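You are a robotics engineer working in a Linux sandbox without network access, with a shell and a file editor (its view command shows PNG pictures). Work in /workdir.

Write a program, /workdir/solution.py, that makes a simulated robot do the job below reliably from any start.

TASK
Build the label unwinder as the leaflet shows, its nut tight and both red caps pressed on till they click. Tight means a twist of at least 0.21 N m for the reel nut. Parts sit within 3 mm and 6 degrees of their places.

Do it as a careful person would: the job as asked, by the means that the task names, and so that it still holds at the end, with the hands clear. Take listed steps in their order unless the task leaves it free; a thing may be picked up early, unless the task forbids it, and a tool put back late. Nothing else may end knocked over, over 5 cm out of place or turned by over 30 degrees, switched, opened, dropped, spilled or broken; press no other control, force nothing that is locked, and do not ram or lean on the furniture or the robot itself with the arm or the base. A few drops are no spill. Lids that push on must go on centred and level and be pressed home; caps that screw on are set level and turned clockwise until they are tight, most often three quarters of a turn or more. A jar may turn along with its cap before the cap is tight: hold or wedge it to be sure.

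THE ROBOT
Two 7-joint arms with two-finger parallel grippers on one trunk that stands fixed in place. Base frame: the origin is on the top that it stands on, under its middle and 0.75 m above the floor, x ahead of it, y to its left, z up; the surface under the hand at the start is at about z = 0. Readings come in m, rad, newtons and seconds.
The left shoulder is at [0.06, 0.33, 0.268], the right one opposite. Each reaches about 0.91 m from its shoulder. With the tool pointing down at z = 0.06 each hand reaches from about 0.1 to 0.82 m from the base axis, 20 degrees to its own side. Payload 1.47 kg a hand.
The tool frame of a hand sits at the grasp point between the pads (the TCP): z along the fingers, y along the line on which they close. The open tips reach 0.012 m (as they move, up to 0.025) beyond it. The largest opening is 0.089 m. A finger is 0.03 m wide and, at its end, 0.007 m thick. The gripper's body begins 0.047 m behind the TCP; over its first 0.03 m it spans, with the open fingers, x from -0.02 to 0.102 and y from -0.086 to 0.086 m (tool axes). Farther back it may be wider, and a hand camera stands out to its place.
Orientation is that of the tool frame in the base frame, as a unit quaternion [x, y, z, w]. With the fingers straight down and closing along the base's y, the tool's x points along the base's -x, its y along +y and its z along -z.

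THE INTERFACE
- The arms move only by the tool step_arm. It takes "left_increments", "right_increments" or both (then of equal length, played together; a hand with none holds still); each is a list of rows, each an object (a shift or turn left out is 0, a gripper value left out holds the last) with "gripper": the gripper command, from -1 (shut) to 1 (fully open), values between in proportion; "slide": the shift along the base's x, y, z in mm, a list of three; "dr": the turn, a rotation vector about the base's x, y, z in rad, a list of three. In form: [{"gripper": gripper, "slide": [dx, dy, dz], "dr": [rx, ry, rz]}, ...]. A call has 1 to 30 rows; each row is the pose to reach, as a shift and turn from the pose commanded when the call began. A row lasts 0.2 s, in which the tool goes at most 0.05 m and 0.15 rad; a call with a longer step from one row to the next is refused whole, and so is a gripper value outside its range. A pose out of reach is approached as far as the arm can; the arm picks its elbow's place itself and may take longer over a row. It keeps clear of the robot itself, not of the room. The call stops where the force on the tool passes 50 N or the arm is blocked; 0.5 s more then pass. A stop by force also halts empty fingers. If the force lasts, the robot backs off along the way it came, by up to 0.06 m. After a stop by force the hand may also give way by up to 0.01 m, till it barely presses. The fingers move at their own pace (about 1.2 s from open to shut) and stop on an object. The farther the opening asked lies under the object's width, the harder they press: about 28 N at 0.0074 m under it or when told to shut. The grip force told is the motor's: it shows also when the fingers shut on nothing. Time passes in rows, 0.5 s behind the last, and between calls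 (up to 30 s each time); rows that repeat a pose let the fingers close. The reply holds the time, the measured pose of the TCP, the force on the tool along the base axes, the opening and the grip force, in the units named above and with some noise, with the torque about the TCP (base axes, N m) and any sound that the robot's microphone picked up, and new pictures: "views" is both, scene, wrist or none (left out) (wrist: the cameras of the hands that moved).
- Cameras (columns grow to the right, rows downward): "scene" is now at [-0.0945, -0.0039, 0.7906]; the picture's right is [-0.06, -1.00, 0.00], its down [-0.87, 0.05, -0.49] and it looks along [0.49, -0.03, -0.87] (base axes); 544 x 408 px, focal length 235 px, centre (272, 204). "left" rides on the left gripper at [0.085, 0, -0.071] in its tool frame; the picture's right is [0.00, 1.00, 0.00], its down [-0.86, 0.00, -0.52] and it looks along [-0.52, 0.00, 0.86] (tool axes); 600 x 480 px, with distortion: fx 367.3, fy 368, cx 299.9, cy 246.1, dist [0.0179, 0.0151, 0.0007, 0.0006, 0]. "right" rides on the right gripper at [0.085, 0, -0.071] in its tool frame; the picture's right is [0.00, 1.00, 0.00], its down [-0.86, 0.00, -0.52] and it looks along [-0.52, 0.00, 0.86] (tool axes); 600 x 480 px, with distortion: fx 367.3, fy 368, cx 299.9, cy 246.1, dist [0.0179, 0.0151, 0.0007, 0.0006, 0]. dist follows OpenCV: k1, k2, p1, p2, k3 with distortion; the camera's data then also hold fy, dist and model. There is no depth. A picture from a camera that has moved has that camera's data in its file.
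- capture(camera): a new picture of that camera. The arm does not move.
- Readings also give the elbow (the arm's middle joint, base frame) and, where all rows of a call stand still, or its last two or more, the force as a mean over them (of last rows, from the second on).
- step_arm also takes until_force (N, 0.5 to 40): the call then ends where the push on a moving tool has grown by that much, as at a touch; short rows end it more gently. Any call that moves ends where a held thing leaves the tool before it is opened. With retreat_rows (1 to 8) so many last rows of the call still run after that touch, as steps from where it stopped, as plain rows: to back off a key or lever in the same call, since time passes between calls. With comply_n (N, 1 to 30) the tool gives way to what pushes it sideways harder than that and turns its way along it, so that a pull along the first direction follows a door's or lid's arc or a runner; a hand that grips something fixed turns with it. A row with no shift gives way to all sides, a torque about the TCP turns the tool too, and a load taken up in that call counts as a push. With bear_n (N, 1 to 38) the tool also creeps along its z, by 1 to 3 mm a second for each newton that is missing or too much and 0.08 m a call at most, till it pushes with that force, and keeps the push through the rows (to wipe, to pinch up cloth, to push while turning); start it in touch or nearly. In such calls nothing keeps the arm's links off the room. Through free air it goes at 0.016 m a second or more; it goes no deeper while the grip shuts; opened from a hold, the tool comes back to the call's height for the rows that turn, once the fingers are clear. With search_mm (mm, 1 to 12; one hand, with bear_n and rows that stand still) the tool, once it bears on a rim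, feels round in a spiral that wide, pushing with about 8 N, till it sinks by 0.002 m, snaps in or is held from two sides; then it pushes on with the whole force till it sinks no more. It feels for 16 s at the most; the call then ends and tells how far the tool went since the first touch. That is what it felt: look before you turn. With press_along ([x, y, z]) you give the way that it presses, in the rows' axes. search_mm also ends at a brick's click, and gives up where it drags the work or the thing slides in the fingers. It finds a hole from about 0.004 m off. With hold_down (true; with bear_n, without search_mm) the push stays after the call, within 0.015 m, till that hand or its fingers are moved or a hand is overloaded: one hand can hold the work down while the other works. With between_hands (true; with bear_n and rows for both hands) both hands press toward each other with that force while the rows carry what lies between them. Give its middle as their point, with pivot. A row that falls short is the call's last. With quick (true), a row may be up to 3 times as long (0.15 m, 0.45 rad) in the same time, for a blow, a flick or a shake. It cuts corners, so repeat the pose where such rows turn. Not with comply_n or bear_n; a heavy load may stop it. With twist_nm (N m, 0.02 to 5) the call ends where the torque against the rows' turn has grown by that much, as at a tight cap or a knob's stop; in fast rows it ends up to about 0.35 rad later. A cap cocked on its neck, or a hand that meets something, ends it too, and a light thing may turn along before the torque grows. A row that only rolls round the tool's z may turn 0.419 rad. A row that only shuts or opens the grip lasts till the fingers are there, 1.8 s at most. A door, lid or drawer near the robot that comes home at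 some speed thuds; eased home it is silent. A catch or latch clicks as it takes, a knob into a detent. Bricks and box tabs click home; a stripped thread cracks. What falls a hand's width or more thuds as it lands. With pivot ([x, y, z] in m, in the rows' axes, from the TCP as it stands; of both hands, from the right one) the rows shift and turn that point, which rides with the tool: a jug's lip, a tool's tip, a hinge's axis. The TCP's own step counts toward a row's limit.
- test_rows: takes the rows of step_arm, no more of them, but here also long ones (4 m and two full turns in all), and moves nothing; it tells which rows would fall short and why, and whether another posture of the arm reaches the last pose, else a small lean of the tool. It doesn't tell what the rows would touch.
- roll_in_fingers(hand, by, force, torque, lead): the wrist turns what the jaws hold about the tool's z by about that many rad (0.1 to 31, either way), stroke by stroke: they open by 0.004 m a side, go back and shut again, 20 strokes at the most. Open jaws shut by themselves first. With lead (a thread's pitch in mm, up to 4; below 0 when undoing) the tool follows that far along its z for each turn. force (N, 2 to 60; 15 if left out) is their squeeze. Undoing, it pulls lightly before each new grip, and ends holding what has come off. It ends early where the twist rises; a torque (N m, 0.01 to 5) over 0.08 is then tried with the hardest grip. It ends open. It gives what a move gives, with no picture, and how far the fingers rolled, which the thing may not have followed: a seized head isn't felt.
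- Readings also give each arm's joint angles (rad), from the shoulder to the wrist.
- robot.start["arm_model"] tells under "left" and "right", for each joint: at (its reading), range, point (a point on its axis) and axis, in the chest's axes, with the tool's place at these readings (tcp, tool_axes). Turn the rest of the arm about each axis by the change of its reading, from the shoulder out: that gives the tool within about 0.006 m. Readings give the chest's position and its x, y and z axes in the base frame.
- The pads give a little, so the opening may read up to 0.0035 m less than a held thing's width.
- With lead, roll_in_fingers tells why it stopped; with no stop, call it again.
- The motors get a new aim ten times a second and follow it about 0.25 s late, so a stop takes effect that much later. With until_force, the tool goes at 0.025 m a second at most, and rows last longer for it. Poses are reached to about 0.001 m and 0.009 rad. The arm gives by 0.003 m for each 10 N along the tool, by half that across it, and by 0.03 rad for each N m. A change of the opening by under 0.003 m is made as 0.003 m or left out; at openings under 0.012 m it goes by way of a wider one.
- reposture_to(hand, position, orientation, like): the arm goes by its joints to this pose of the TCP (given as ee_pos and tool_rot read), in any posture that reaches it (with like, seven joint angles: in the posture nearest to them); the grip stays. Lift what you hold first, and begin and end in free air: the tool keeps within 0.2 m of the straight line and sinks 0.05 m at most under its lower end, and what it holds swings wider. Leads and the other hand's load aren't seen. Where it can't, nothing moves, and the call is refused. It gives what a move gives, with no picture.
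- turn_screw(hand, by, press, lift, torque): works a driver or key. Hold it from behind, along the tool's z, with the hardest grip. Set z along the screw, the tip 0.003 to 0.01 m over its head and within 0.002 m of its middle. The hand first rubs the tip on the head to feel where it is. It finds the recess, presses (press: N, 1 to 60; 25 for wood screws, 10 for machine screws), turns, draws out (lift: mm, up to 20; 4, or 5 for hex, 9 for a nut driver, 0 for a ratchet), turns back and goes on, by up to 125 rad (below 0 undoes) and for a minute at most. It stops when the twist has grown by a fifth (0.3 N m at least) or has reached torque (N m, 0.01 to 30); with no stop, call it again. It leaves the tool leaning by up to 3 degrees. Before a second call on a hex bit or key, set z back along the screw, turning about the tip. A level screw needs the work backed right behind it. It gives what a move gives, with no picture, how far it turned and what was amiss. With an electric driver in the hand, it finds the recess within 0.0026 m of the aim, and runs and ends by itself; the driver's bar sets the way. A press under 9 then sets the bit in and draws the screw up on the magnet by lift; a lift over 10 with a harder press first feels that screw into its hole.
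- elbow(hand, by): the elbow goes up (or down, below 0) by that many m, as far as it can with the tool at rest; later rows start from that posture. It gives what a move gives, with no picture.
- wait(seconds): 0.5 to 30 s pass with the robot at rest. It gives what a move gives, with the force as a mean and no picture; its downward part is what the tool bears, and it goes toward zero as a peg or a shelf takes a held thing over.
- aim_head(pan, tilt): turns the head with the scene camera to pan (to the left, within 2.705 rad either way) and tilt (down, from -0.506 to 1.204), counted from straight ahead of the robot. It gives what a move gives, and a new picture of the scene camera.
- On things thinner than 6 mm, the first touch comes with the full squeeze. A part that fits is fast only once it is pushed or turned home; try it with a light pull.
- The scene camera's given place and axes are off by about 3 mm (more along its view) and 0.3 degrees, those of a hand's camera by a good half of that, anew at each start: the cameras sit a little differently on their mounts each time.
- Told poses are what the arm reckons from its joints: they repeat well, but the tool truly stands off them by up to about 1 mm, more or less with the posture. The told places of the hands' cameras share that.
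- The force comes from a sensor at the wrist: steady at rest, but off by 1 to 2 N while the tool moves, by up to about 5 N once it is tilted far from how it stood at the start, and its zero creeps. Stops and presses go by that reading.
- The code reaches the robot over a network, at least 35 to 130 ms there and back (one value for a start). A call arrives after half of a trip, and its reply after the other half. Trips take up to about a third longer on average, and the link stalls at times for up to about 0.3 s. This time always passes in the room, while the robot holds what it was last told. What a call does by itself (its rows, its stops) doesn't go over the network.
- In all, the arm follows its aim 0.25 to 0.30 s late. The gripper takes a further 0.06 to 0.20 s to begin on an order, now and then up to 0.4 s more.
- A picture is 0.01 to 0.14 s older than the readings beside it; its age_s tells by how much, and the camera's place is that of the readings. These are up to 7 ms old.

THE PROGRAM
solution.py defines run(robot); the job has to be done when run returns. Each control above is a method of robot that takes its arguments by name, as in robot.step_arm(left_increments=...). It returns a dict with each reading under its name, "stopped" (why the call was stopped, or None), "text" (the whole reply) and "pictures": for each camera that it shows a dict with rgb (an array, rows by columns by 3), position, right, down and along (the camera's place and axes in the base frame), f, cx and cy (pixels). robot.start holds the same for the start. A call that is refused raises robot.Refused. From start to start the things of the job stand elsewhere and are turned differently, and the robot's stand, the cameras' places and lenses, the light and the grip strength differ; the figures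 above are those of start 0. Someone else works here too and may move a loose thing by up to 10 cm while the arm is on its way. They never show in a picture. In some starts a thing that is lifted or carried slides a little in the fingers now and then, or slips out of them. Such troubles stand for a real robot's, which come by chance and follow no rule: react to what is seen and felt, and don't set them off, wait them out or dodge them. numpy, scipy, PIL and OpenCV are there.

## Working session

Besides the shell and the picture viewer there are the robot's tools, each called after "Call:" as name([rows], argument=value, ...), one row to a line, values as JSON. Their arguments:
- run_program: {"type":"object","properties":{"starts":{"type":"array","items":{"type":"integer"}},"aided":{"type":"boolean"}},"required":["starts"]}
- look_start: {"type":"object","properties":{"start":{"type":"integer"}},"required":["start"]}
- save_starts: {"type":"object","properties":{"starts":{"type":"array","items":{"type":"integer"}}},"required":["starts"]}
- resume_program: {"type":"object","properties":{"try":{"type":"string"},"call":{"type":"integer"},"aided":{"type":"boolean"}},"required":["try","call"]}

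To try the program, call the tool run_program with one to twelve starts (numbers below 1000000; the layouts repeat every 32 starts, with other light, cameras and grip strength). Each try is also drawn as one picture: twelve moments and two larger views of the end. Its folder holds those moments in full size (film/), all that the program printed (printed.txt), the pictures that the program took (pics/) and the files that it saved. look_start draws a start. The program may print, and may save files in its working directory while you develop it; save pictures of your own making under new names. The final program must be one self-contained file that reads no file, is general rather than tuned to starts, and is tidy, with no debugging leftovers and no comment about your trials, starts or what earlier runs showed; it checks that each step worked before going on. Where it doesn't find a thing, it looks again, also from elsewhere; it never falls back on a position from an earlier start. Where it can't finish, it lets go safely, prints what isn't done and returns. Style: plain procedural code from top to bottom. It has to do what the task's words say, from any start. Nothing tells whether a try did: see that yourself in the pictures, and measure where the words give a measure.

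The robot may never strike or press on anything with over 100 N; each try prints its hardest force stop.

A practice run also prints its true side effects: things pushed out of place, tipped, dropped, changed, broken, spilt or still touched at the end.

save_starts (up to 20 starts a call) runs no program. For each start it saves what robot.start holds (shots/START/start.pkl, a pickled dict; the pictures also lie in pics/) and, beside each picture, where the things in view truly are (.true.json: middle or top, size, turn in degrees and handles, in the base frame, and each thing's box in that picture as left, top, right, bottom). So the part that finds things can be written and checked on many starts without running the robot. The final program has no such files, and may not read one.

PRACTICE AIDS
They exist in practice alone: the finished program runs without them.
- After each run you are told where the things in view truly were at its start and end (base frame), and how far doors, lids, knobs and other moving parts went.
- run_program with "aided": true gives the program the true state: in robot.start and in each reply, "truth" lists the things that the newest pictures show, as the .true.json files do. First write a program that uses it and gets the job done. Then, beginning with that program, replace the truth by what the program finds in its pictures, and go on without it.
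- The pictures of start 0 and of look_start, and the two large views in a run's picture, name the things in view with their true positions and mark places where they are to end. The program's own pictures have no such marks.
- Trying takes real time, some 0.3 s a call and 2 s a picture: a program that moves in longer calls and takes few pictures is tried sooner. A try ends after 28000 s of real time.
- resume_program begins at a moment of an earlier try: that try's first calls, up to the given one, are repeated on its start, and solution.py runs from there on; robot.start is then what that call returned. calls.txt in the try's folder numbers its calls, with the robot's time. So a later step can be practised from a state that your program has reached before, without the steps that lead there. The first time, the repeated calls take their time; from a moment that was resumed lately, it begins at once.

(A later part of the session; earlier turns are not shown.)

```bash
cd /workdir && sed -n 520,1000p solution.py
```

```text
    for stop in way:
        swing(hand, stop)
    state["shunned"][hand].pop()
    state["way back"][hand] = way[-2::-1]


def effort(hand, joints):
    """What it costs to go to each of these postures."""
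    shunned = sum(np.abs(joints - goal)[:, :6].max(1) < 0.2 for goal in state["shunned"][hand])
    return 0.06 * np.abs(joints - joints_of(hand)).max(1) + 2 * shunned


def park(hand):
    """Folds the arm upright, out of the other arm's way and out of the head's view."""
    if np.abs(joints_of(hand)[:6] - PARKED).max() > 0.15:
        travel(hand, np.append(PARKED, np.clip(joints_of(hand)[6], -2.7, 2.7)))


# ---------------------------------------------------------------- pictures and their colours

def project(picture, points):
    """The pixels at which points show, and their depths."""
    local = (points - picture["position"]) @ picture["axes"]
    depth = np.maximum(local[..., 2], 0.005)
    return local[..., :2] / depth[..., None] * picture["f"] + picture["centre"], depth


def rays(picture, stride):
    """The direction of sight for every so many pixels."""
    rows, columns = picture["clear"].shape
    pixels = np.stack(np.meshgrid(np.arange(stride // 2, columns, stride), np.arange(stride // 2, rows, stride)), -1)
    flat = (pixels - picture["centre"]) / picture["f"]
    return np.concatenate([flat, np.ones_like(flat[..., :1])], -1) @ picture["axes"].T


def on_table(picture, stride):
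    sight = rays(picture, stride)
    return picture["position"] - sight * picture["position"][2] / np.minimum(sight[..., 2:], -0.05)


def sample(image, pixels):
    flat = pixels.reshape(-1, pixels.shape[-2], 2).astype(np.float32)
    values = np.concatenate([cv2.remap(image, flat[i:i + 30000], None, cv2.INTER_LINEAR)
                             for i in range(0, len(flat), 30000)])
    return values.reshape(pixels.shape[:-1] + image.shape[2:])


def mount(picture):
    """Sets the camera's place from the told one and what is known of its mount."""
    picture["position"] = picture["told"] + picture["axes"] @ state["mount"].get(picture["camera"], np.zeros(3))


def table_colour(picture, chroma):
    """The table's colour as this camera shows it; all other colours are judged against it."""
    within_reach = length(on_table(picture, 4) - [0.3, -0.05, 0]) < 0.45
    values = chroma[2::4, 2::4][(picture["clear"][2::4, 2::4] > 0) & within_reach]
    colour = state["table colour"].get(picture["camera"])
    if colour is None:
        counts, reds, blues = np.histogram2d(*values.T, 50, [(-0.3, 0.1), (-0.2, 0.2)])
        peak = np.unravel_index(cv2.GaussianBlur(counts, (0, 0), 1.2).argmax(), counts.shape)
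        colour = state["table colour"][picture["camera"]] = np.array([reds[peak[0]], blues[peak[1]]]) + 0.004
    for _ in range(3):
        close = values[length(values - colour) < 0.03]
        colour = (close.sum(0) + 300 * colour) / (len(close) + 300)
    return colour


def without_border(rgb):
    return np.pad(np.ones(rgb[4:-4, 4:-4].shape[:2], np.float32), 4)


def develop(camera, raw):
    """Makes a camera's picture ready for measuring: no distortion, the hand masked, colours balanced."""
    rgb = raw["rgb"].astype(np.float32)
    lens = np.array([[raw["f"], 0, raw["cx"]], [0, raw.get("fy", raw["f"]), raw["cy"]], [0, 0, 1]])
    plain = np.array([[raw["f"], 0, raw["cx"]], [0, raw["f"], raw["cy"]], [0, 0, 1]])
    maps = cv2.initUndistortRectifyMap(lens, np.array(raw.get("dist", np.zeros(5)), float), None, plain,
                                       rgb.shape[1::-1], cv2.CV_32FC1)
    rgb = cv2.remap(rgb, *maps, cv2.INTER_CUBIC, borderMode=cv2.BORDER_REPLICATE).clip(0, 255)
    axes = Rotation.from_matrix(np.column_stack([raw["right"], raw["down"], raw["along"]])).as_matrix()
    picture = dict(camera=camera, told=np.array(raw["position"]), axes=axes, f=raw["f"], lens=plain, maps={},
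                   centre=plain[:2, 2], rgb=cv2.GaussianBlur(rgb, (0, 0), 0.7), clear=without_border(rgb))
    mount(picture)
    if camera in HANDS:
        tcp, frame = pose_of(camera)
        picture["tool"] = (tcp, frame)
        balls = hand_balls(opening_of(camera))
        balls = balls[balls[:, 2] > -0.06]
        for pixel, depth, radius in zip(*project(picture, tcp + balls[:, :3] @ frame.T), balls[:, 3]):
            cv2.circle(picture["clear"], pixel.round().astype(int).tolist(),
                       int((radius + 0.003) / depth * picture["f"]), 0, -1)
        if state["load"][camera]:
            pixels = project(picture, tcp + load_balls(state["load"][camera])[:, :3] @ frame.T)[0]
            hull = cv2.convexHull(pixels.round().astype(np.int32))
            cv2.fillConvexPoly(picture["clear"], hull, 0)
            cv2.polylines(picture["clear"], [hull], True, 0, 16)
    logs = np.log(cv2.GaussianBlur(rgb, (0, 0), 1.3 if camera in HANDS else 0.7) + 4)
    chroma = logs[..., [0, 2]] - logs[..., [1]]
    picture.update(light=logs.mean(2), chroma=(chroma - table_colour(picture, chroma)).astype(np.float32))
    return picture


def ramp(values, low, high):
    return np.clip((values - low) / (high - low), 0, 1)


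def likeness(picture, material):
    """For each pixel, from 0 to 1, how much it looks like the material."""
    if material not in picture["maps"]:
        red, blue = picture["chroma"][..., 0], picture["chroma"][..., 1]

        def near(red_there, blue_there, radius):
            return ramp(np.hypot(red - red_there, blue - blue_there), 1.8 * radius, radius)

        if material == "table":
            value = near(0, 0, 0.03)
        elif material == "wood":
            value = near(0.25, -0.29, 0.08)
        elif material == "grey":
            value = near(0.035, 0.075, 0.032)
        elif material == "white":
            glare = ramp(picture["rgb"].min(2), 215, 235) * ramp(picture["rgb"][..., 0], 240, 250)
            value = np.max([near(0.07, -0.025, 0.02), near(0.09, -0.055, 0.038), near(0.13, -0.13, 0.038), glare], 0)
        elif material == "red":
            value = ramp(red, 0.38, 0.58) * ramp(blue + 0.6 * red, -0.1, 0.05)
        elif material == "teal":
            value = ramp(red, -0.08, -0.2)
        elif material == "brass":
            value = ramp(blue, -0.42, -0.58) * ramp(red + 0.5 * blue, 0.2, 0.1)
        elif material == "edge":
            steps = length(cv2.morphologyEx(np.log(picture["rgb"] + 20), cv2.MORPH_GRADIENT, np.ones((5, 5), np.uint8)))
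            value = ramp(cv2.GaussianBlur(steps - np.median(steps), (0, 0), 1.2), 0.02, 0.16)
        elif material == "shade":
            value = -picture["light"]
        else:
            size = 2 * int(0.022 * picture["f"] / picture["position"][2]) + 1
            darker = cv2.morphologyEx(picture["light"], cv2.MORPH_BLACKHAT, np.ones((size, size), np.uint8))
            value = np.maximum(ramp(darker, 0.15, 0.35) * near(0.07, 0.03, 0.11), near(0.08, 0.04, 0.022))
        picture["maps"][material] = value.astype(np.float32)
    return picture["maps"][material]


def open_view(picture, solids):
    """The pixels that show neither the hand nor one of the solids."""
    covered = hidden(picture["position"], on_table(picture, 4), solids, -0.004)
    return picture["clear"] * cv2.resize((~covered).astype(np.float32), picture["clear"].shape[::-1])


# ---------------------------------------------------------------- rough search by colour

def layers(pictures, masks, material, corner, size, step, heights):
    """For level planes over the table: how much each spot looks like the material, as a mean of the pictures."""
    total, weight = np.zeros((2, len(heights), size, size), np.float32)
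    for picture, mask in zip(pictures, masks):
        both = np.dstack([likeness(picture, material) * mask, mask])
        for i, height in enumerate(heights):
            plane = np.column_stack([[0, step, 0], [step, 0, 0], corner + height * UP - picture["position"]])
            warped = cv2.warpPerspective(both, picture["lens"] @ picture["axes"].T @ plane, (size, size),
                                         flags=cv2.INTER_LINEAR | cv2.WARP_INVERSE_MAP)
            total[i] += warped[..., 0]
            weight[i] += warped[..., 1]
    return (total + 0.002) / (weight + 0.01)


def sweep(pictures, masks, marks, poses, middle, radius, step):
    """Slides a pattern over the table within `radius` of the middle, once for each pose (height, frame).

    The marks are groups (material, points, weight). Gives the places tried and a score for each pose and place."""
    reach = max(length(points).max() for _, points, _ in marks)
    rim, span = int(reach / step) + 2, 2 * int(radius / step) + 1
    corner = (middle - step * (rim + span // 2)) * [1, 1, 0]
    scores = np.zeros((len(poses), span, span), np.float32)
    for material, points, weight in marks:
        cells = np.round(np.array([points @ frame.T + height * UP for height, frame in poses]) / step).astype(int)
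        levels, index = np.unique(cells[..., 2], return_inverse=True)
        volume = layers(pictures, masks, material, corner, span + 2 * rim, step, levels * step) * (weight / len(points))
        for score, spots, planes in zip(scores, cells + rim, index.reshape(len(poses), -1)):
            for (x, y, _), plane in zip(spots, planes):
                score += volume[plane, x:x + span, y:y + span]
    grid = np.stack(np.meshgrid(np.arange(span), np.arange(span), [0], indexing="ij"), -1)[:, :, 0]
    return corner + step * (grid + [rim, rim, 0]), scores


# ---------------------------------------------------------------- exact fit by edges

@functools.cache
def sharp_edges(kind):
    """Points on the rims and edges of a shape, with the direction of the edge at each."""
    points, tangents = [], []
    for solid in SHAPES[kind] + OPENINGS.get(kind, []):
        half = solid["half"]
        sides = (-1, 1) if half[2] else (0,)
        if solid["round"]:
            angles = np.linspace(0, 2 * np.pi, 16 if half[0] < 0.006 else 48, endpoint=False)
            edges = [(heading(angles) + side * UP, heading(angles + np.pi / 2)) for side in sides]
        else:
            edges = []
            for axis in np.flatnonzero(half):
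                along = np.eye(3)[axis]
                shares = np.linspace(-1, 1, 26 if half[axis] > 0.018 else 6)[1:-1, None]
                corners = {tuple([x, y, z] * (1 - along)) for x in (-1, 1) for y in (-1, 1) for z in sides}
                edges += [(corner + shares * along, np.tile(along, (len(shares), 1))) for corner in sorted(corners)]
        points += [solid["centre"] + (line * half) @ solid["frame"].T for line, _ in edges]
        tangents += [direction @ solid["frame"].T for _, direction in edges]
    return np.vstack(points), np.vstack(tangents)


def visible_edges(kind, eyes):
    """For each eye, given in the shape's axes: edge points, their directions, and which of them it sees."""
    points, tangents = ([np.broadcast_to(values, (len(eyes),) + values.shape)] for values in sharp_edges(kind))
    for solid in SHAPES[kind]:
        if solid["round"]:
            radius, _, half = solid["half"]
            towards = eyes - solid["centre"]
            spread = np.arccos(np.minimum(1, radius / length(towards[:, :2])))
            levels = np.linspace(-half, half, 18 if half > 0.012 else 7 if half > 0.003 else 3)[1:-1, None] * UP
            for side in (-1, 1):
                points.append(solid["centre"] + radius * heading(bearing(towards) + side * spread)[:, None] + levels)
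                tangents.append(np.broadcast_to(UP, points[-1].shape))
    points = np.concatenate(points, 1)
    return points, np.concatenate(tangents, 1), ~hidden(eyes[:, None], points, SHAPES[kind])


def match_edges(kind, places, frames, picture, reach, occluders):
    """Looks, for each pose, across every visible edge for the nearest clear step in the picture.

    Gives the edge points, how each one's pixel moves with it, its distance from the step (px),
    the step's strength from 0 to 1, and which points could be judged at all."""
    eye = picture["position"]
    points, tangents, seen = visible_edges(kind, apply(np.swapaxes(frames, 1, 2), eye - places))
    points = places[:, None] + points @ np.swapaxes(frames, 1, 2)
    pixels, depth = project(picture, points)
    seen &= sample(picture["clear"], pixels) > 0.99
    seen[seen] = ~hidden(eye, points[seen], occluders)
    gradient, miss, strength = np.zeros(points.shape), np.zeros(seen.shape), np.zeros(seen.shape)
    if seen.any():
        along = unit(project(picture, points + 0.0005 * tangents @ np.swapaxes(frames, 1, 2))[0] - pixels)[seen]
        across, pixels = along[:, ::-1] * [1, -1], pixels[seen]
        pace = max(1, reach / 5)
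        offsets = pace * np.arange(-np.ceil(reach / pace) - 2, np.ceil(reach / pace) + 3)
        line = pixels[:, None] + offsets[:, None] * across[:, None]
        profile = sum(sample(picture["rgb"], line + aside * along[:, None]) for aside in (-1.2, 0, 1.2)) / 3
        steps = length(profile[:, 2:] - profile[:, :-2]) / (profile.mean((1, 2))[:, None] + 25)
        before, here, after = steps[:, :-2], steps[:, 1:-1], steps[:, 2:]
        clear = ((here >= before) & (here > after)) * here ** 2 / (here ** 2 + (0.07 * pace ** 2) ** 2)
        best = np.arange(len(here)), (clear * np.exp(-(offsets[2:-2] / reach) ** 2)).argmax(1)
        bend = np.minimum(before[best] - 2 * here[best] + after[best], -1e-6)
        miss[seen] = offsets[2:-2][best[1]] + pace * np.clip(0.5 * (before[best] - after[best]) / bend, -0.5, 0.5)
        strength[seen] = clear[best]
        inward = -np.sum(across * (pixels - picture["centre"]), 1, keepdims=True)
        gradient[seen] = np.hstack([picture["f"] * across, inward]) @ picture["axes"].T / depth[seen, None]
    return points, gradient, miss, strength, seen


def fit(kind, places, frames, pictures, leeway, occluders, reaches, nudges=0.0, enough=0.14):
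    """Draws each pose, from a start that is nudged off it, onto the edges in the pictures.

    Leeway and nudges are six numbers: a shift and a turn. Each picture may be off by a little of its own.
    Gives the new places and frames and, from 0 to 1, how well the pictures bear out each pose;
    that takes at least the share `enough` of its edges in view."""
    places, first = np.reshape(places, (-1, 3)), np.reshape(frames, (-1, 3, 3))
    stiffness = 3 / np.square(list(leeway) + [0.0005] * 3 * len(pictures))
    change = np.zeros((len(places), len(stiffness)))
    change[:, :6] = nudges
    for reach in reaches:
        frames = turn(change[:, 3:6]) @ first
        normal, pull = np.tile(np.diag(stiffness), (len(places), 1, 1)), -stiffness * change
        found = tried = 0
        for i, picture in enumerate(pictures):
            own = slice(6 + 3 * i, 9 + 3 * i)
            middles = places + change[:, :3] + change[:, own]
            points, gradient, miss, strength, seen = match_edges(kind, middles, frames, picture, reach, occluders)
            rows = np.zeros(seen.shape + stiffness.shape)
            rows[..., :3] = rows[..., own] = gradient
            rows[..., 3:6] = np.cross(points - middles[:, None], gradient)
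            weighted = np.swapaxes(rows * (strength / (1 + (miss / max(0.7, reach / 2)) ** 2))[..., None], 1, 2)
            normal += weighted @ rows
            pull += apply(weighted, miss)
            found, tried = found + np.sum(strength * np.exp(-(miss / 1.2) ** 2), 1), tried + seen.sum(1)
        change += np.linalg.solve(normal, pull[..., None])[..., 0]
    shifts = change[:, :3] + change[:, 6:].reshape(len(places), -1, 3).mean(1)
    return places + shifts, turn(change[:, 3:6]) @ first, found / np.maximum(tried, enough * seen.shape[1])


def scatter(spread, count):
    """Nudges of up to `spread`; the first is none."""
    return np.random.default_rng(0).uniform(-1, 1, (count, 6)) * spread * (np.arange(count) > 0)[:, None]


def settle(item, pictures, leeway, spread, occluders, turns=(0,), count=12):
    """Fits a thing from many starts round its supposed pose, and gives it with the pose that suits best."""
    frames = np.repeat(item["frame"] @ turn(np.outer(turns, UP)), count, 0)
    places, frames, support = fit(item["kind"], [item["place"]] * len(frames), frames, pictures, leeway, occluders,
                                  (8, 6, 4, 3, 2, 1.5, 1.5, 1.5), np.tile(scatter(spread, count), (len(turns), 1)))
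    best = support.argmax()
    return dict(item, place=places[best], frame=frames[best], support=float(support[best]))


# ---------------------------------------------------------------- finding the fixtures

def outline(half_x, half_y, height):
    """Points along a level rectangle."""
    share = np.linspace(-1, 1, 9)[:-1]
    corners = np.concatenate([np.column_stack([share, -np.ones(8)]), np.column_stack([np.ones(8), share])])
    return np.column_stack([np.vstack([corners, -corners]) * [half_x, half_y], np.full(32, height)])


def fixture_marks(kind):
    """What colours to expect in and round the leaflet, a board or the base."""
    if kind == "leaflet":
        def sheet(across, up):
            return np.array([[a, u, 0] for a in across for u in up]) @ SHAPES[kind][0]["frame"].T + 0.0055 * UP
        along = np.linspace(-0.2, 0.2, 15)
        border = np.vstack([sheet(along, [0.007]), sheet([-0.203, 0.203], np.linspace(0.02, 0.3, 10))])
        beside = np.vstack([sheet(along, [0]) - [0, 0.009, 0], sheet([-0.218, 0.218], [0.005, 0.02, 0.035, 0.05])])
        return [("white", border, 1), ("white", sheet(along, [0.08, 0.16, 0.24]), 0.5), ("table", beside, 1)]
    half_x, half_y, half_z = SHAPES[kind][0]["half"]
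    top = SHAPES[kind][0]["centre"][2] + half_z
    inside = np.vstack([outline(half_x - 0.007, half_y - 0.007, top), outline(half_x / 2, half_y / 2, top)])
    around = outline(half_x + 0.010, half_y + 0.010, 0.0)
    if kind == "base":
        carries_disc = any("seat" in disc for disc in known("disc"))
        return [("grey", inside, 1), ("teal", inside, carries_disc), ("table", around, 0.5)]
    return [("wood", inside, 1), ("teal", inside, 1.2 if kind == "reel board" else -1),
            ("table", inside, -1), ("table", around, 0.6)]


def rough_fixture(kind, pictures, middle, radius, solids):
    """The best place and turn for the leaflet, a board or the base, by colour alone."""
    masks = [open_view(picture, solids) for picture in pictures]
    poses = [(0.0, turn(yaw * UP)) for yaw in np.radians(np.arange(-180 if kind == "leaflet" else 0, 180, 3))]
    places, scores = sweep(pictures, masks, fixture_marks(kind), poses, middle, radius, 0.004)
    best = np.unravel_index(scores.argmax(), scores.shape)
    return thing(kind, places[best[1:]], poses[best[0]][1], support=float(scores[best]))


def exact_fixture(item, pictures, solids):
    """Refines a roughly known fixture, whichever way round it lies."""
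    turns = np.pi * np.array({"leaflet": [0], "guide board": [0, 0.5, 1, 1.5]}.get(item["kind"], [0, 1]))
    return settle(item, pictures, [0.02, 0.02, 0.004, 0.004, 0.004, 0.1], [0.005, 0.005, 0.003, 0, 0, 0.02],
                  solids, turns)


def calibrate(hand, pictures, sightings):
    """Finds how far the hand's camera sits off its told place, from where the base shows from several sides."""
    rows = [np.hstack([np.eye(3)[:, :2], -picture["axes"]]) for picture in pictures] + [0.1 * np.eye(5)[2:]]
    seen = [item["place"] - picture["position"] + picture["told"] for item, picture in zip(sightings, pictures)]
    solution = np.linalg.lstsq(np.vstack(rows), np.concatenate(seen + [np.zeros(3)]), rcond=None)[0]
    state["mount"][hand] = solution[2:]
    for picture in pictures:
        mount(picture)
    return np.append(solution[:2], 0)


# ---------------------------------------------------------------- finding the parts

# The plate is a mirror without a colour of its own, and is known by its edges.
MATERIALS = dict(bush="brass", disc="teal", roll="white", nut="black", roller="white", cap="red", plate="edge",
                 base="black")
LIKE_ENDS = ("bush", "roller", "plate")
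RING = heading(np.arange(24) * np.pi / 12)
# What tells a part's ends apart, the cap's bore and the roll's stripe: a material, points that show it,
# points beside them that don't, the way that they face, and the least difference between the two.
END_MARKS = dict(cap=("shade", 0.001 * RING - 0.008 * UP, 0.005 * RING - 0.008 * UP, -UP, 0.17),
                 roll=("teal", 0.028 * RING + 0.0145 * UP, 0.028 * RING, RING, 0.0))


def depth_below(kind, frames):
    """How far a part reaches below its middle when it is turned so."""
    return -(frames[..., 2, :] @ skin(kind).T).min(-1)


def rest_frames(kind):
    """Ways in which a part may stand, lean or lie; the first is upright."""
    if kind == "plate":
        return np.array([turn(yaw * UP) @ turn([0, np.radians(tilt), 0]) @ turn([edgewise, 0, 0])
                         for edgewise in (0, np.pi / 2) for tilt in (0, 40, 65, 90)[:3 if edgewise else 4]
                         for yaw in np.radians(np.arange(0, 360 if tilt % 90 else 180, 10))])
    rings = [(0, 1), (22, 8), (46, 10), (70, 14), (90, 16)]
    rings += dict(nut=[(120, 10), (150, 6), (180, 1)], disc=[(153, 10), (180, 1)]).get(kind, [])
    return frame_along([np.sin(tilt) * heading(yaw) + np.cos(tilt) * UP for degrees, count in rings
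                        for tilt in [np.radians(degrees)] for yaw in np.arange(count) * 2 * np.pi / count])


def widest(kind):
    return max(SHAPES[kind], key=lambda solid: solid["half"][0])


def part_marks(kind):
    """Points within the part, which show its colour, and points round it, which don't."""
    solid = widest(kind)
    _, radius, half = solid["half"]
    if kind == "plate":
        rim = np.roll(outline(radius, half, 0), 1, 1)
        return [("edge", rim, 1), ("edge", np.vstack([0.65 * rim[::2], 1.35 * rim[::2]]), -0.7)]
    ring = heading(np.arange(10) * np.pi / 5)
    levels = np.linspace(-1, 1, 2 + int(half / 0.008)) * max(half - 0.002, 0)
    inside = np.vstack([solid["centre"] + (radius - 0.002) * ring + level * UP for level in levels])
    around = np.vstack([solid["centre"] + (radius + 0.008) * ring + level * UP for level in levels[[0, -1]]])
    return [(MATERIALS[kind], inside, 1), (MATERIALS[kind], around, -0.7)]


def colour_match(kind, places, frames, pictures, masks):
    """How well the part's colour fills each pose in the pictures, from 0 to 1."""
    material, inside, _ = part_marks(kind)[0]
    total = weight = 0
    for picture, mask in zip(pictures, masks):
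        pixels = project(picture, places[:, None] + inside @ np.swapaxes(frames, 1, 2))[0]
        total = total + sample(likeness(picture, material) * mask, pixels).sum(1)
        weight = weight + sample(mask, pixels).sum(1)
    return total / np.maximum(weight, 0.8 * len(inside))


def best_pose(kind, places, frames, pictures, masks, solids, beds):
    """Fits a part from all these starts, then again from round the best of them."""
    nudges = 0.0
    for spread, reaches in ((0, (12, 9, 7, 5, 3, 2)), (1, (9, 7, 5, 4, 3, 2, 1.5)), (0.5, (6, 4, 3, 2, 1.5, 1.5))):
        if spread:
            places, frames = np.tile(places[:4], (12, 1)), np.tile(frames[:4], (12, 1, 1))
            nudges = scatter(spread * np.repeat([0.004, 0.3], 3), len(places))
        places, frames, support = fit(kind, places, frames, pictures, [0.01, 0.01, 0.004, 0.5, 0.5, 0.5],
                                      solids, reaches, nudges, 0.6)
        support *= 0.4 + 0.6 * ramp(colour_match(kind, places, frames, pictures, masks), 0.1, 0.7)
        room = distance_to(places[:, None] + skin(kind) @ np.swapaxes(frames, 1, 2), beds + solids).min(1)
        support *= ramp(room, -0.007, -0.002) * (1 - 0.25 * ramp(room, 0.002, 0.005)) * (0.97 + 0.03 * frames[:, 2, 2])
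        order = np.argsort(-support)
        places, frames = places[order], frames[order]
        if support.max() > 0.8:
            break
    return thing(kind, places[0], frames[0], support=float(support.max()))


def find_part(kind, pictures, middle, radius, skip=()):
    """The likeliest pose of a further such part within `radius` of the middle, with its support from 0 to 1."""
    alike = [solid for item in others(skip) for solid in body(item)[item["kind"] == "base":]
             if item["kind"] == "leaflet" or MATERIALS.get(item["kind"]) == MATERIALS[kind]]
    solids, beds = covers(skip, middle, radius + 0.15), within(floors(skip), middle, 1.5 * radius + 0.1)
    masks = [open_view(picture, solids if kind == "plate" else TRUNK + alike) for picture in pictures]
    frames = rest_frames(kind)
    depths, scores = depth_below(kind, frames), 0.0
    for level in np.unique(np.round([top_of(solid) for solid in beds], 3)):
        poses = list(zip(level + depths, frames))
        places, layer = sweep(pictures, masks, part_marks(kind), poses, middle, radius, 0.003)
        heights = ground(places, skip)
        scores = np.where(np.abs(heights - level) < 0.001, layer, scores)
    places, scores = (places + heights[..., None] * UP).reshape(-1, 3), scores.reshape(len(frames), -1)
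    promise, best = scores.max(0), thing(kind, middle, np.eye(3), support=0.0)
    for _ in range(6):
        if best["support"] > 0.68 or promise.max() < max(0.12, 0.4 * scores.max()):
            break
        apart = length((places - places[promise.argmax()])[:, :2])
        near = np.flatnonzero(apart < 0.012)
        marks = scores[:, near].max(1)
        chosen = np.union1d(np.argsort(-marks)[:min(60, np.sum(marks > marks.max() - 0.3))], [0])
        starts = places[near[scores[chosen][:, near].argmax(1)]] + depths[chosen, None] * UP
        best = max(best, best_pose(kind, starts, frames[chosen], pictures, masks, solids, beds),
                   key=lambda item: item["support"])
        promise[apart < 0.02] = 0
    return at_rest(right_way_round(best, pictures, solids), skip)


def right_way_round(item, pictures, solids, doubt=0.7):
    """Turns a part end for end if the pictures show its mark at the other end."""
    if item["kind"] not in END_MARKS:
        return item
    material, marked, plain, normals, least = END_MARKS[item["kind"]]
    flipped = dict(item, place=point_of(item, 2 * widest(item["kind"])["centre"]),
                   frame=item["frame"] @ turn([np.pi, 0, 0]))

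    def evidence(pose):
        spots, total = pose["place"] + np.array([marked, plain]) @ pose["frame"].T, 0.0
        for picture in pictures:
            pixels, eye = project(picture, spots)[0], picture["position"]
            facing = np.sum(unit(eye - spots[0]) * (normals @ pose["frame"].T), 1)
            weights = ramp(facing, 0.15, 0.5) * sample(picture["clear"], pixels)[0] * ~hidden(eye, spots[0], solids)
            shown = sample(likeness(picture, material), pixels)
            total += weights @ (shown[0] - shown[1] - least)
        return total

    return flipped if evidence(flipped) > evidence(item) + doubt else item
```

```bash
cd /workdir && sed -n 1000,1420p solution.py
```

```text
def at_rest(item, skip):
    """Tidies a part's pose: a part with like ends has its axis upward, and one that is all but level rests so."""
    kind, place, frame = item["kind"], item["place"], item["frame"]
    if kind in LIKE_ENDS and frame[2, 2] < 0:
        frame = frame @ turn([np.pi, 0, 0])
    for axis in frame.T[0 if kind == "plate" else 2:]:
        if abs(axis[2]) > np.cos(0.04):
            frame = turn(np.cross(axis, UP) * np.sign(axis[2])) @ frame
            height = ground(place, skip) + depth_below(kind, frame)
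            place = np.append(place[:2], height if abs(height - place[2]) < 0.0035 else place[2])
    return dict(item, place=place, frame=frame if kind == "plate" else frame_along(frame[:, 2]))


# ---------------------------------------------------------------- looking

CAMERA = np.array([0.085, 0.0, -0.071])
WIDE_VIEW = (0.33, 0.33)
BASE_VIEW = (0.26, 0.4)
CLOSE_VIEW = (0.18, 0.5)
BOARD_PARTS = {"reel board": ("disc", "disc", "roll", "bush"),
               "guide board": ("plate", "cap", "cap", "roller", "roller", "nut")}


def snap(camera):
    return develop(camera, command("capture", camera=camera)["pictures"][camera])


def viewpoints(hand, target, distance, slant, skip=()):
    """Postures from which the hand's camera sees the target, `slant` off the tool's z; each with its cost."""
    options = [(yaw, lean, stretch) for yaw in np.arange(24) * np.pi / 12
               for lean in (0, 0.25, -0.25) for stretch in (1, 1.25, 1.6)]
    frames = np.array([hand_frame(yaw, lean) for yaw, lean, _ in options])
    _, leans, stretches = np.transpose(options)
    sights = frames @ [-np.sin(slant), 0, np.cos(slant)]
    eyes = target - distance * stretches[:, None] * sights
    joints, gaps = postures(hand, eyes - frames @ CAMERA, frames, carried_balls(hand), obstacles(hand))
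    costs = 2 * np.abs(leans) + 2.5 * (stretches - 1) + 2 * effort(hand, joints)
    around = target + np.vstack([np.zeros(3), 0.008 * heading(np.arange(4) * np.pi / 2)])
    costs += 3 * hidden(eyes[:, None], around, covers(skip, target, 0.3)).mean(1)
    return joints, sights, np.where(gaps > 0.015, costs, np.inf)


def views(hand, target, view, count, skip=(), axis=UP):
    """Takes pictures of the target from sides that lie well apart and look somewhat along the axis."""
    pictures = []
    while len(pictures) < count:
        joints, sights, costs = viewpoints(hand, target, *view, skip)
        costs = costs + 2 * ramp(np.abs(sights @ axis), 0.55, 0.1)
        for picture in pictures:
            apart = length(sights - unit(target - picture["position"]))
            costs = costs + 4 * np.maximum(0, 1 - apart / (1.5 * np.sin(view[1])))
        choice = [joints[i] for i in np.argsort(costs)[:20] if np.isfinite(costs[i])]
        goal = next((posture for posture in choice if route(hand, posture)), None)
        if goal is None:
            raise Trouble(f"the {hand} hand finds no place to look from")
        travel(hand, goal)
        pictures.append(snap(hand))
    return pictures


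def look(target, view, skip=(), axis=UP):
    """Two pictures of the target, by the hand that has the better choice of views."""
    choice = {hand: np.exp(-2 * viewpoints(hand, target, *view, skip)[2]).sum() * (2 if hand == state["active"] else 1)
              for hand in HANDS}
    return views(use(max(choice, key=choice.get)), target, view, 2, skip, axis)


def use(hand):
    """Gives the table to this hand; the first time, its camera is measured against the base."""
    park(HANDS[hand == "left"])
    state["active"] = hand
    if hand not in state["mount"]:
        find_base(hand)
    return hand


def move_base(place, frame):
    """Notes where the base stands, and with it all that is fitted to it."""
    frame = turn(bearing(frame[:, 0]) * UP)
    base = known("base")[0]
    base.update(place=place * [1, 1, 0], frame=frame)
    for item in fitted():
        item.update(place=point_of(base, item["seat"]), frame=frame)


def find_base(hand):
    """Measures the base from three sides, and the hand's camera against it; looks round if it has moved."""
    base = known("base")[0]
    for radius in (0.14 if state["mount"] else 0.04, 0.14, 0.2):
        pictures = views(hand, base["place"] + 0.04 * UP, BASE_VIEW, 3, [base] + fitted())
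        if not state["mount"] or min(sight_base(picture)["support"] for picture in pictures) < 0.6:
            solids = covers([base] + fitted(), base["place"], 0.35)
            rough = rough_fixture("base", pictures, base["place"], radius, solids)
            best = max((exact_fixture(rough, [picture], solids) for picture in pictures), key=lambda t: t["support"])
            if best["support"] > 0.35:
                move_base(best["place"], best["frame"])
        sightings = [sight_base(picture) for picture in pictures]
        if min(item["support"] for item in sightings) > 0.55:
            move_base(calibrate(hand, pictures, sightings), sightings[0]["frame"])
            state["pictures"] += pictures
            return
    raise Trouble("the base is not to be found")


def sight_base(picture):
    """The base as this one picture shows it, close to where it is known to stand.

    The fitted parts help to find it; as they have some play, its own edges have the last word."""
    base, kind = known("base")[0], f"base with {len(fitted())} parts"
    parts = [solid for item in fitted() for solid in placed(SHAPES[item["kind"]], item["seat"], np.eye(3))]
    SHAPES[kind], OPENINGS[kind] = SHAPES["base"] + parts, OPENINGS["base"]
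    solids = covers([base] + fitted(), base["place"], 0.35)
    whole = settle(dict(base, kind=kind), [picture], [0.01, 0.01, 0.003, 0.006, 0.006, 0.05],
                   [0.008, 0.008, 0.003, 0, 0, 0.02], solids, count=30)
    alone = settle(dict(whole, kind="base"), [picture], [0.001, 0.001, 0.001, 0.003, 0.003, 0.01],
                   [0.0005, 0.0005, 0.0005, 0, 0, 0], solids + placed(parts, whole["place"], whole["frame"]), count=4)
    return dict(alone, support=whole["support"])


def telling_side(item):
    """The line along which a part is best looked at: into a cap's bore, or onto the plate's face."""
    return dict(cap=item["frame"][:, 2], plate=item["frame"][:, 0]).get(item["kind"], UP)


def inspect(item):
    """Looks at a loose part closely from two sides and notes its pose. Forgets it if it isn't there."""
    pictures = look(item["place"], CLOSE_VIEW, [item], telling_side(item))
    seen = find_part(item["kind"], pictures, item["place"], 0.03, [item])
    item.update(seen, sure=seen["support"] > 0.55)
    if not item["sure"]:
        state["things"] = others([item])
    return item["sure"]


def spot_part(kind, pictures, middle, radius):
    """Notes one more part of this kind from wide pictures, with a close look where they leave doubt."""
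    item = find_part(kind, pictures, middle, radius)
    if item["support"] < 0.42:
        return False
    state["things"].append(item)
    item["sure"] = item["support"] > 0.68 and item["frame"][2, 2] > 0.9999 and kind != "plate"
    return item["support"] > 0.68 or inspect(item)


def survey_board(board):
    """Measures a board and notes the parts on and round it that are still missing."""
    pictures = look(board["place"], WIDE_VIEW, [board])
    state["pictures"] += pictures
    solids = covers([board], board["place"], 0.35)
    seen = exact_fixture(rough_fixture(board["kind"], pictures, board["place"], 0.04, solids), pictures, solids)
    board.update(place=seen["place"] * [1, 1, 0], frame=turn(bearing(seen["frame"][:, 0]) * UP))
    leaflet = known("leaflet")[0]
    seen = rough_fixture("leaflet", state["pictures"], leaflet["place"], 0.03, TRUNK)
    leaflet.update(exact_fixture(seen, state["pictures"][1:], body(known("base")[0])))
    for kind in BOARD_PARTS[board["kind"]]:
        state["last seen"][kind] = board["place"]
    if board["kind"] == "guide board" and not known("plate"):
        state["things"].append(thing("plate", point_of(board, PLATE_IN_RACK), board["frame"], sure=True))
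    for kind in BOARD_PARTS[board["kind"]]:
        if len(known(kind)) < BOARD_PARTS[board["kind"]].count(kind):
            spot_part(kind, pictures, board["place"], 0.19)


def spot_fixture(kind):
    """Notes roughly where the leaflet, the base or a board is; the head turns if it doesn't show well."""
    for pan in (None, 0.45, -0.55):
        if pan is not None:
            state["pictures"].append(develop("scene", command("aim_head", pan=pan, tilt=1.15)["pictures"]["scene"]))
        item = rough_fixture(kind, state["pictures"], np.array([0.35, -0.02, 0]), 0.42, TRUNK + bodies())
        if item["support"] > 0.6:
            return state["things"].append(item)
    raise Failure(f"the {kind} is not to be seen")


def survey():
    """Finds the leaflet, the base, the boards and the parts."""
    for hand in HANDS:
        park(hand)
    state["pictures"] = [snap("scene")]
    for kind in ("leaflet", "base") + BOARDS:
        spot_fixture(kind)
    for kind in BOARDS[::-1]:
        try:
            survey_board(known(kind)[0])
        except Trouble as trouble:
            print(f"Trying again: {trouble}.")
            survey_board(known(kind)[0])


def search(kind, near):
    """Looks for a part that has gone astray: round its last place first, then further afield, then all once more."""
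    fixtures = [item["place"] for name in BOARDS + ("base",) for item in known(name)]
    likely = [near] + sorted(fixtures, key=lambda place: length(place - near))
    for view, radius, count in ((WIDE_VIEW, 0.2, 6), (BASE_VIEW, 0.38, 9)):
        for middle in np.vstack([likely, near + radius * heading(np.arange(count) * 2 * np.pi / count)]) * [1, 1, 0]:
            try:
                if spot_part(kind, look(middle, view), middle, 0.19):
                    return
            except Trouble as trouble:
                print(f"Looking elsewhere: {trouble}.")
    raise Failure(f"a {kind} is not to be found")


# ---------------------------------------------------------------- planning grips and places

# Where the jaws take a part: its width there, the two ends of that stretch along its axis,
# and how far down the axis the fingertips go in a grip from the top.
GRIPS = dict(bush=(0.032, -0.006, 0.006, -0.0035), disc=(0.024, -0.0075, 0.0105, -0.001),
             roll=(0.056, -0.021, 0.021, -0.002), nut=(0.0275, -0.003, 0.008, -0.003),
             roller=(0.020, -0.0275, 0.0275, 0.005), cap=(0.016, -0.008, 0.006, -0.004),
             plate=(0.004, -0.030, 0.030, 0.006))
# The tilt from which a part that is let go falls back onto its foot.
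STEADY = dict(bush=0.5, disc=0.3, roll=0.35, nut=0.4, roller=0.1, cap=0.4, plate=0.03)
ASIDES = (0, -0.004, 0.004, -0.008, 0.008, -0.011, 0.011)
PADS = np.array([0.0, 0.0, 0.018])
PALM = 0.047
HOVER = 0.06
OVER_ALL = 0.12
RELEASE = 0.012


def cost_of(option):
    return option["cost"]


def in_hand(kind, across, slant, aside, depth, height):
    """A part in the tool's axes, between pads that close along its x, y or z axis (`across` is 0, 1 or 2).

    Its length leans towards the camera by `slant`; its middle line, `height` from the part's middle,
    passes `aside` of the pads' middle and `depth` behind the fingertips."""
    width = 2 * np.abs(skin(kind)[:, across]).max() if across else GRIPS[kind][0]
    frame = turn([0, np.pi - slant, 0])
    place = [aside, 0, tip_reach(width) - depth] - height * frame[:, 2]
    quarter = turn(np.pi / 2 * np.array([across == 2, 0, across == 0]))
    return thing(kind, place, frame @ quarter, width=width, across=across, slant=slant, dig=0.0)


@functools.cache
def other_holds(kind):
    """Ways to hold a round part by its two ends, or the plate by two opposite edges; each with its cost.

    A plate that lies flat offers its edges only to a corner of each pad, which has to dig down to the table."""
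    if kind != "plate":
        return [[dict(in_hand(kind, 2, 0.0, aside, depth, 0.0), cost=1 + 30 * abs(aside) - 100 * depth)
                 for aside in ASIDES for depth in (0.0, 0.003, 0.006)]]
    found = [[], []]
    for across, side, degrees, bite in itertools.product((1, 2), (1, -1), (45, 55, 65, 75, 90), (0.0008, 0.004, 0.01)):
        slant = np.radians(degrees)
        aside = side * (0.015 * (degrees < 90) - bite * np.cos(slant))
        load = in_hand(kind, across, side * slant, aside, bite * np.sin(slant), 0.008)
        found[across - 1].append(dict(load, cost=2 - slant - 100 * bite, dig=max(0.0, 0.0028 - bite)))
    return found


@functools.cache
def holds(kind, straight):
    """Firm ways to hold a part, in line with the tool or else at a slant, each with its cost."""
    width, low, high, tips = GRIPS[kind]
    if straight:
        slants = np.array([0, 0.3, 0.55, 0.7, 0.8] if kind == "plate" else [0])
        depths, heights = (0, -0.002, -0.004), [tips]
    else:
        slants = np.radians([20, 35, 45, 55, 65, 75, 90, 110, 135, 150, 160, 180])
        depths = (-0.001, 0.001, 0.003, 0.005, 0.007, 0.011, 0.02)
        heights = (low + high) / 2 + np.array([0, 0.014] if high > 0.025 else [0])
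    found, balls = [], hand_balls(width + 0.004)
    for slant, aside, depth, height in itertools.product(np.union1d(slants, -slants), ASIDES, depths, heights):
        load = in_hand(kind, 0, slant, aside, depth, height)
        line = load["place"] + np.linspace(low, high, 25)[:, None] * load["frame"][:, 2]
        bites = np.minimum(0.0145 - np.abs(line[:, 0]), tip_reach(width) - line[:, 2])
        on_pad = (high - low) * np.mean(bites > 0.001)
        if on_pad > 0.0045 and bites.max() > 0.0029 and np.min(distance_to(balls[:, :3], body(load)) - balls[:, 3]) > 0:
            cost = 20 * abs(aside) + 80 * max(0, 0.012 - on_pad) + 150 * max(0, 0.007 - bites.max())
            found.append(dict(load, cost=cost + 2 * straight * abs(slant)))
    return sorted(found, key=cost_of)


def gap_along(places, frames, ways, balls, solids):
    """For each pose, the least gap while the balls draw back from it along a way."""
    return np.min([balls_gap(places + back * ways, frames, balls, solids) for back in np.linspace(0, HOVER, 4)], 0)


def grips(item, loads, skew=0.0):
    """The ways to take a part, as one of these loads, that the hand has room for; each with its cost.

    With a skew, the hand stands turned by that much about the upright, and the closing pads swing the part round.
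    The way out is straight up or, where something overhangs, back along the fingers."""
    if not loads:
        return []
    kind, width = item["kind"], loads[0]["width"]
    spins = turn(np.outer(np.arange(0, 24, 12 if kind == "plate" else 1) * np.pi / 12, UP))
    if kind in LIKE_ENDS:
        spins = np.concatenate([spins, turn([np.pi, 0, 0]) @ spins])
    frames = item["frame"] @ spins[:, None] @ np.array([load["frame"].T for load in loads])
    usable = (frames[..., 2, 2] < -np.cos(1.15)) & (np.abs(frames[..., 2, 1]) < 0.45) & (frames[..., 2, 0] > -0.8)
    loads, frames = [loads[i] for i in np.nonzero(usable)[1]], frames[usable]
    if not loads:
        return []
    pads = item["place"] + apply(frames, [PADS - load["place"] for load in loads])
    frames = turn(skew * UP) @ frames
    places = pads - frames @ PADS
    beds = within(floors([item]), item["place"], 0.15)
    standing = covers([item], item["place"], 0.25) + KEEP_OUT + walls()
    costs = np.array([load["cost"] for load in loads]) + 2 * np.abs(frames[:, 2, 1]) + 0.3 * (1 + frames[:, 2, 2])
    for place, frame in state["failed grips"]:
        costs += 2.5 * (length(places - place) < 0.008) * (length(turn_between(frames, frame)) < 0.5)
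    shut = balls_gap(places, frames, hand_balls(width), beds)
    found, some = [], np.flatnonzero(shut > 0.0008)
    backs = -frames[some, :, 2]
    may_back_out = gap_along(0.005 * backs, np.eye(3), backs, load_balls(item), beds + standing) > 0.001
    for spare in (0.016, 0.009, 0.005):
        opening = width / np.cos(skew) + 0.03 * abs(np.tan(skew)) + spare
        balls = hand_balls(opening)
        low = np.minimum(shut[some], balls_gap(places[some], frames[some], balls, beds))
        gap, above = (gap_along(places[some], frames[some], ways, balls, standing) for ways in (backs, UP))
        backs_out = may_back_out & (above < np.minimum(gap - 0.001, 0.008))
        gap, ways = np.where(backs_out, gap, np.minimum(gap, above)), np.where(backs_out[:, None], backs, UP)
        extra = (2 * ramp(gap, 0.008, 0) ** 2 + 0.4 * ramp(gap, 0.02, 0) + ramp(low, 0.003, 0)
                 + ramp(spare, 0.016, 0) ** 2 + 5 * abs(skew) + 0.5 * backs_out)
        found += [dict(place=places[i], frame=frames[i], load=loads[i], opening=opening, out=way, cost=costs[i] + more)
                  for i, way, more, fine in zip(some, ways, extra, (low > 0.0008) & (gap > 0.0005)) if fine]
    return found


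def reachable(hand, options, skip, offsets):
    """Those poses that the arm can take, also when shifted by the offsets; the first offset gives their joints."""
    if not options:
        return []
    places, frames = (np.array([option[key] for option in options]) for key in ("place", "frame"))
    wrist, solids = hand_balls(0.03)[-3:], obstacles(hand, skip)
    joints, gaps = zip(*(postures(hand, places + frames @ own + world, frames, wrist, solids)
                         for own, world in offsets))
    gaps = np.min(gaps, 0)
    extra = ramp(gaps, 0.04, 0) + effort(hand, joints[0]) + 0.4 * (hand != state["active"])
    return sorted((dict(options[i], hand=hand, joints=joints[0][i], cost=options[i]["cost"] + extra[i])
                   for i in np.flatnonzero(gaps > 0.008)), key=cost_of)


def cheapest_of_each(options, sort_of):
    """Of each sort of option the cheapest one, cheapest first."""
    return sorted({sort_of(option): option for option in sorted(options, key=cost_of)[::-1]}.values(), key=cost_of)


def reachable_grips(item, options):
    """For each hand and each sort of hold, the best of these grips that the arm can take."""
    options = cheapest_of_each(options, lambda grip: tuple(grip["frame"].round(2).flat))
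    offsets = [(-HOVER * UP, 0), (0 * UP, 0), (0 * UP, HOVER * UP)]
    options = [grip for hand in HANDS for grip in reachable(hand, options, [item], offsets)]
    return cheapest_of_each(options, lambda grip: (grip["hand"], grip["load"]["across"], grip["load"]["slant"]))


def upright(load, yaw):
    """The tool's frame that holds its load upright, turned to yaw."""
    return turn(np.multiply.outer(yaw, UP)) @ load["frame"].T


def release_height(load, seat):
    """How high a part's middle is when it is let go: on its seat, unless the spindle would meet the palm first."""
    over_spindle = np.array_equal(seat[:2], SPINDLE[:2])
    return max(seat[2], over_spindle * (SPINDLE[2] + 0.003 - PALM - load["place"][2]))


def entry_of(seat):
    """The top of the spindle, pin or slot that belongs to a seat."""
    return min([SPINDLE, SLOT, *PINS], key=lambda top: length((top - seat)[:2]))


def fittings(hand, load, seat):
    """The ways in which this hand can put its load on the seat, with the joints for a look beforehand."""
    kind, base = load["kind"], known("base")[0]
    yaws = bearing(base["frame"][:, 0]) + np.arange(0, 24, 12 if kind == "plate" else 1) * np.pi / 12
    frames = upright(load, yaws)
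    height = release_height(load, seat)
    places = point_of(base, seat * [1, 1, 0] + height * UP) - frames @ load["place"]
    strokes = np.linspace(-1, 1, 5) if kind == "nut" else [0]
    bottom, entry = height - depth_below(kind, np.eye(3)), entry_of(seat)[2]
    balls, solids = hand_balls(load["width"] + RELEASE), bodies() + TRUNK
    gaps = np.min([balls_gap(places + rise * UP, turn(stroke * UP) @ frames, balls, solids)
                   for stroke in strokes for rise in (0, entry - bottom)], 0)
    towards = frames[:, :, 0] @ (base["place"] - point_of(base, seat))
    costs = ramp(gaps, 0.01, 0) - 8 * np.minimum(towards, 0) + 0.4 * (frames[:, :, 0] @ base["frame"][:, 0]) ** 4
    options = [dict(place=place, frame=frame, yaw=yaw, cost=cost)
               for place, frame, yaw, cost, gap in zip(places, frames, yaws, costs, gaps) if gap > 0.0015]
    back = np.array([0.012 - SHAPES[kind][0]["half"][:2].max() * (1.3 if kind == "disc" else 1), 0, 0])
    rise = max(entry + 0.04, OVER_ALL) - bottom
    return reachable(hand, options, [], [(back, rise * UP), (0 * UP, (entry - bottom) * UP), (0 * UP, 0)])


def free_spots(kind, skip):
    """Level places on the table and the boards with nothing near, each with its distance from things."""
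    base, scene = known("base")[0], state["pictures"][0]
    spots = np.array([[x, y, 0] for x in np.arange(0.1, 0.7, 0.025) for y in np.arange(-0.55, 0.45, 0.025)])
    radius = length(skin(kind)[:, :2]).max()
    slabs = [dict(solid, half=solid["half"] + UP) for name in BOARDS for solid in body(known(name)[0])[:1]]
    edge = distance_to(spots, slabs)
    bare = sample(cv2.blur(likeness(scene, "table") * scene["clear"], (9, 9)), project(scene, spots)[0])
    close = distance_to(spots, slabs + body(base)) < 0.15
    spots[edge < 0, 2] = BOARD_TOP
    room = distance_to(spots + 0.012 * UP, covers(skip, base["place"], 1) + walls())
    fine = (np.abs(edge) > radius + 0.012) & ((edge < 0) | (bare > 0.6)) & close & (room > radius + 0.03)
    return spots[fine], np.minimum(room, np.where(edge > 0, edge + 0.03, 1))[fine]


def landing_cost(kind, up):
    """How far from standing on its foot a part ends that is let go with this direction, in its own axes, upward."""
    tilt = np.arccos(np.clip(abs(up[2]) if kind in LIKE_ENDS else up[2], -1, 1))
    if tilt < STEADY[kind]:
        return (tilt / STEADY[kind]) ** 2
    if kind == "plate":
        return 4 if abs(up[1]) > np.cos(STEADY[kind]) else 10 - 2 * abs(up[0]) if abs(up[0]) > 0.9 else np.inf
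    if abs(tilt - np.pi / 2) < 0.35 and kind != "disc":
        return 6 + 6 * abs(tilt - np.pi / 2)
    return 15 if tilt > np.pi - 0.2 else np.inf


def stances(load):
    """Leans of the hand at which it can leave its load on a flat top; cheapest first."""
    kind, found = load["kind"], []
    balls = np.vstack([hand_balls(load["width"]), hand_balls(load["width"] + RELEASE)])
```

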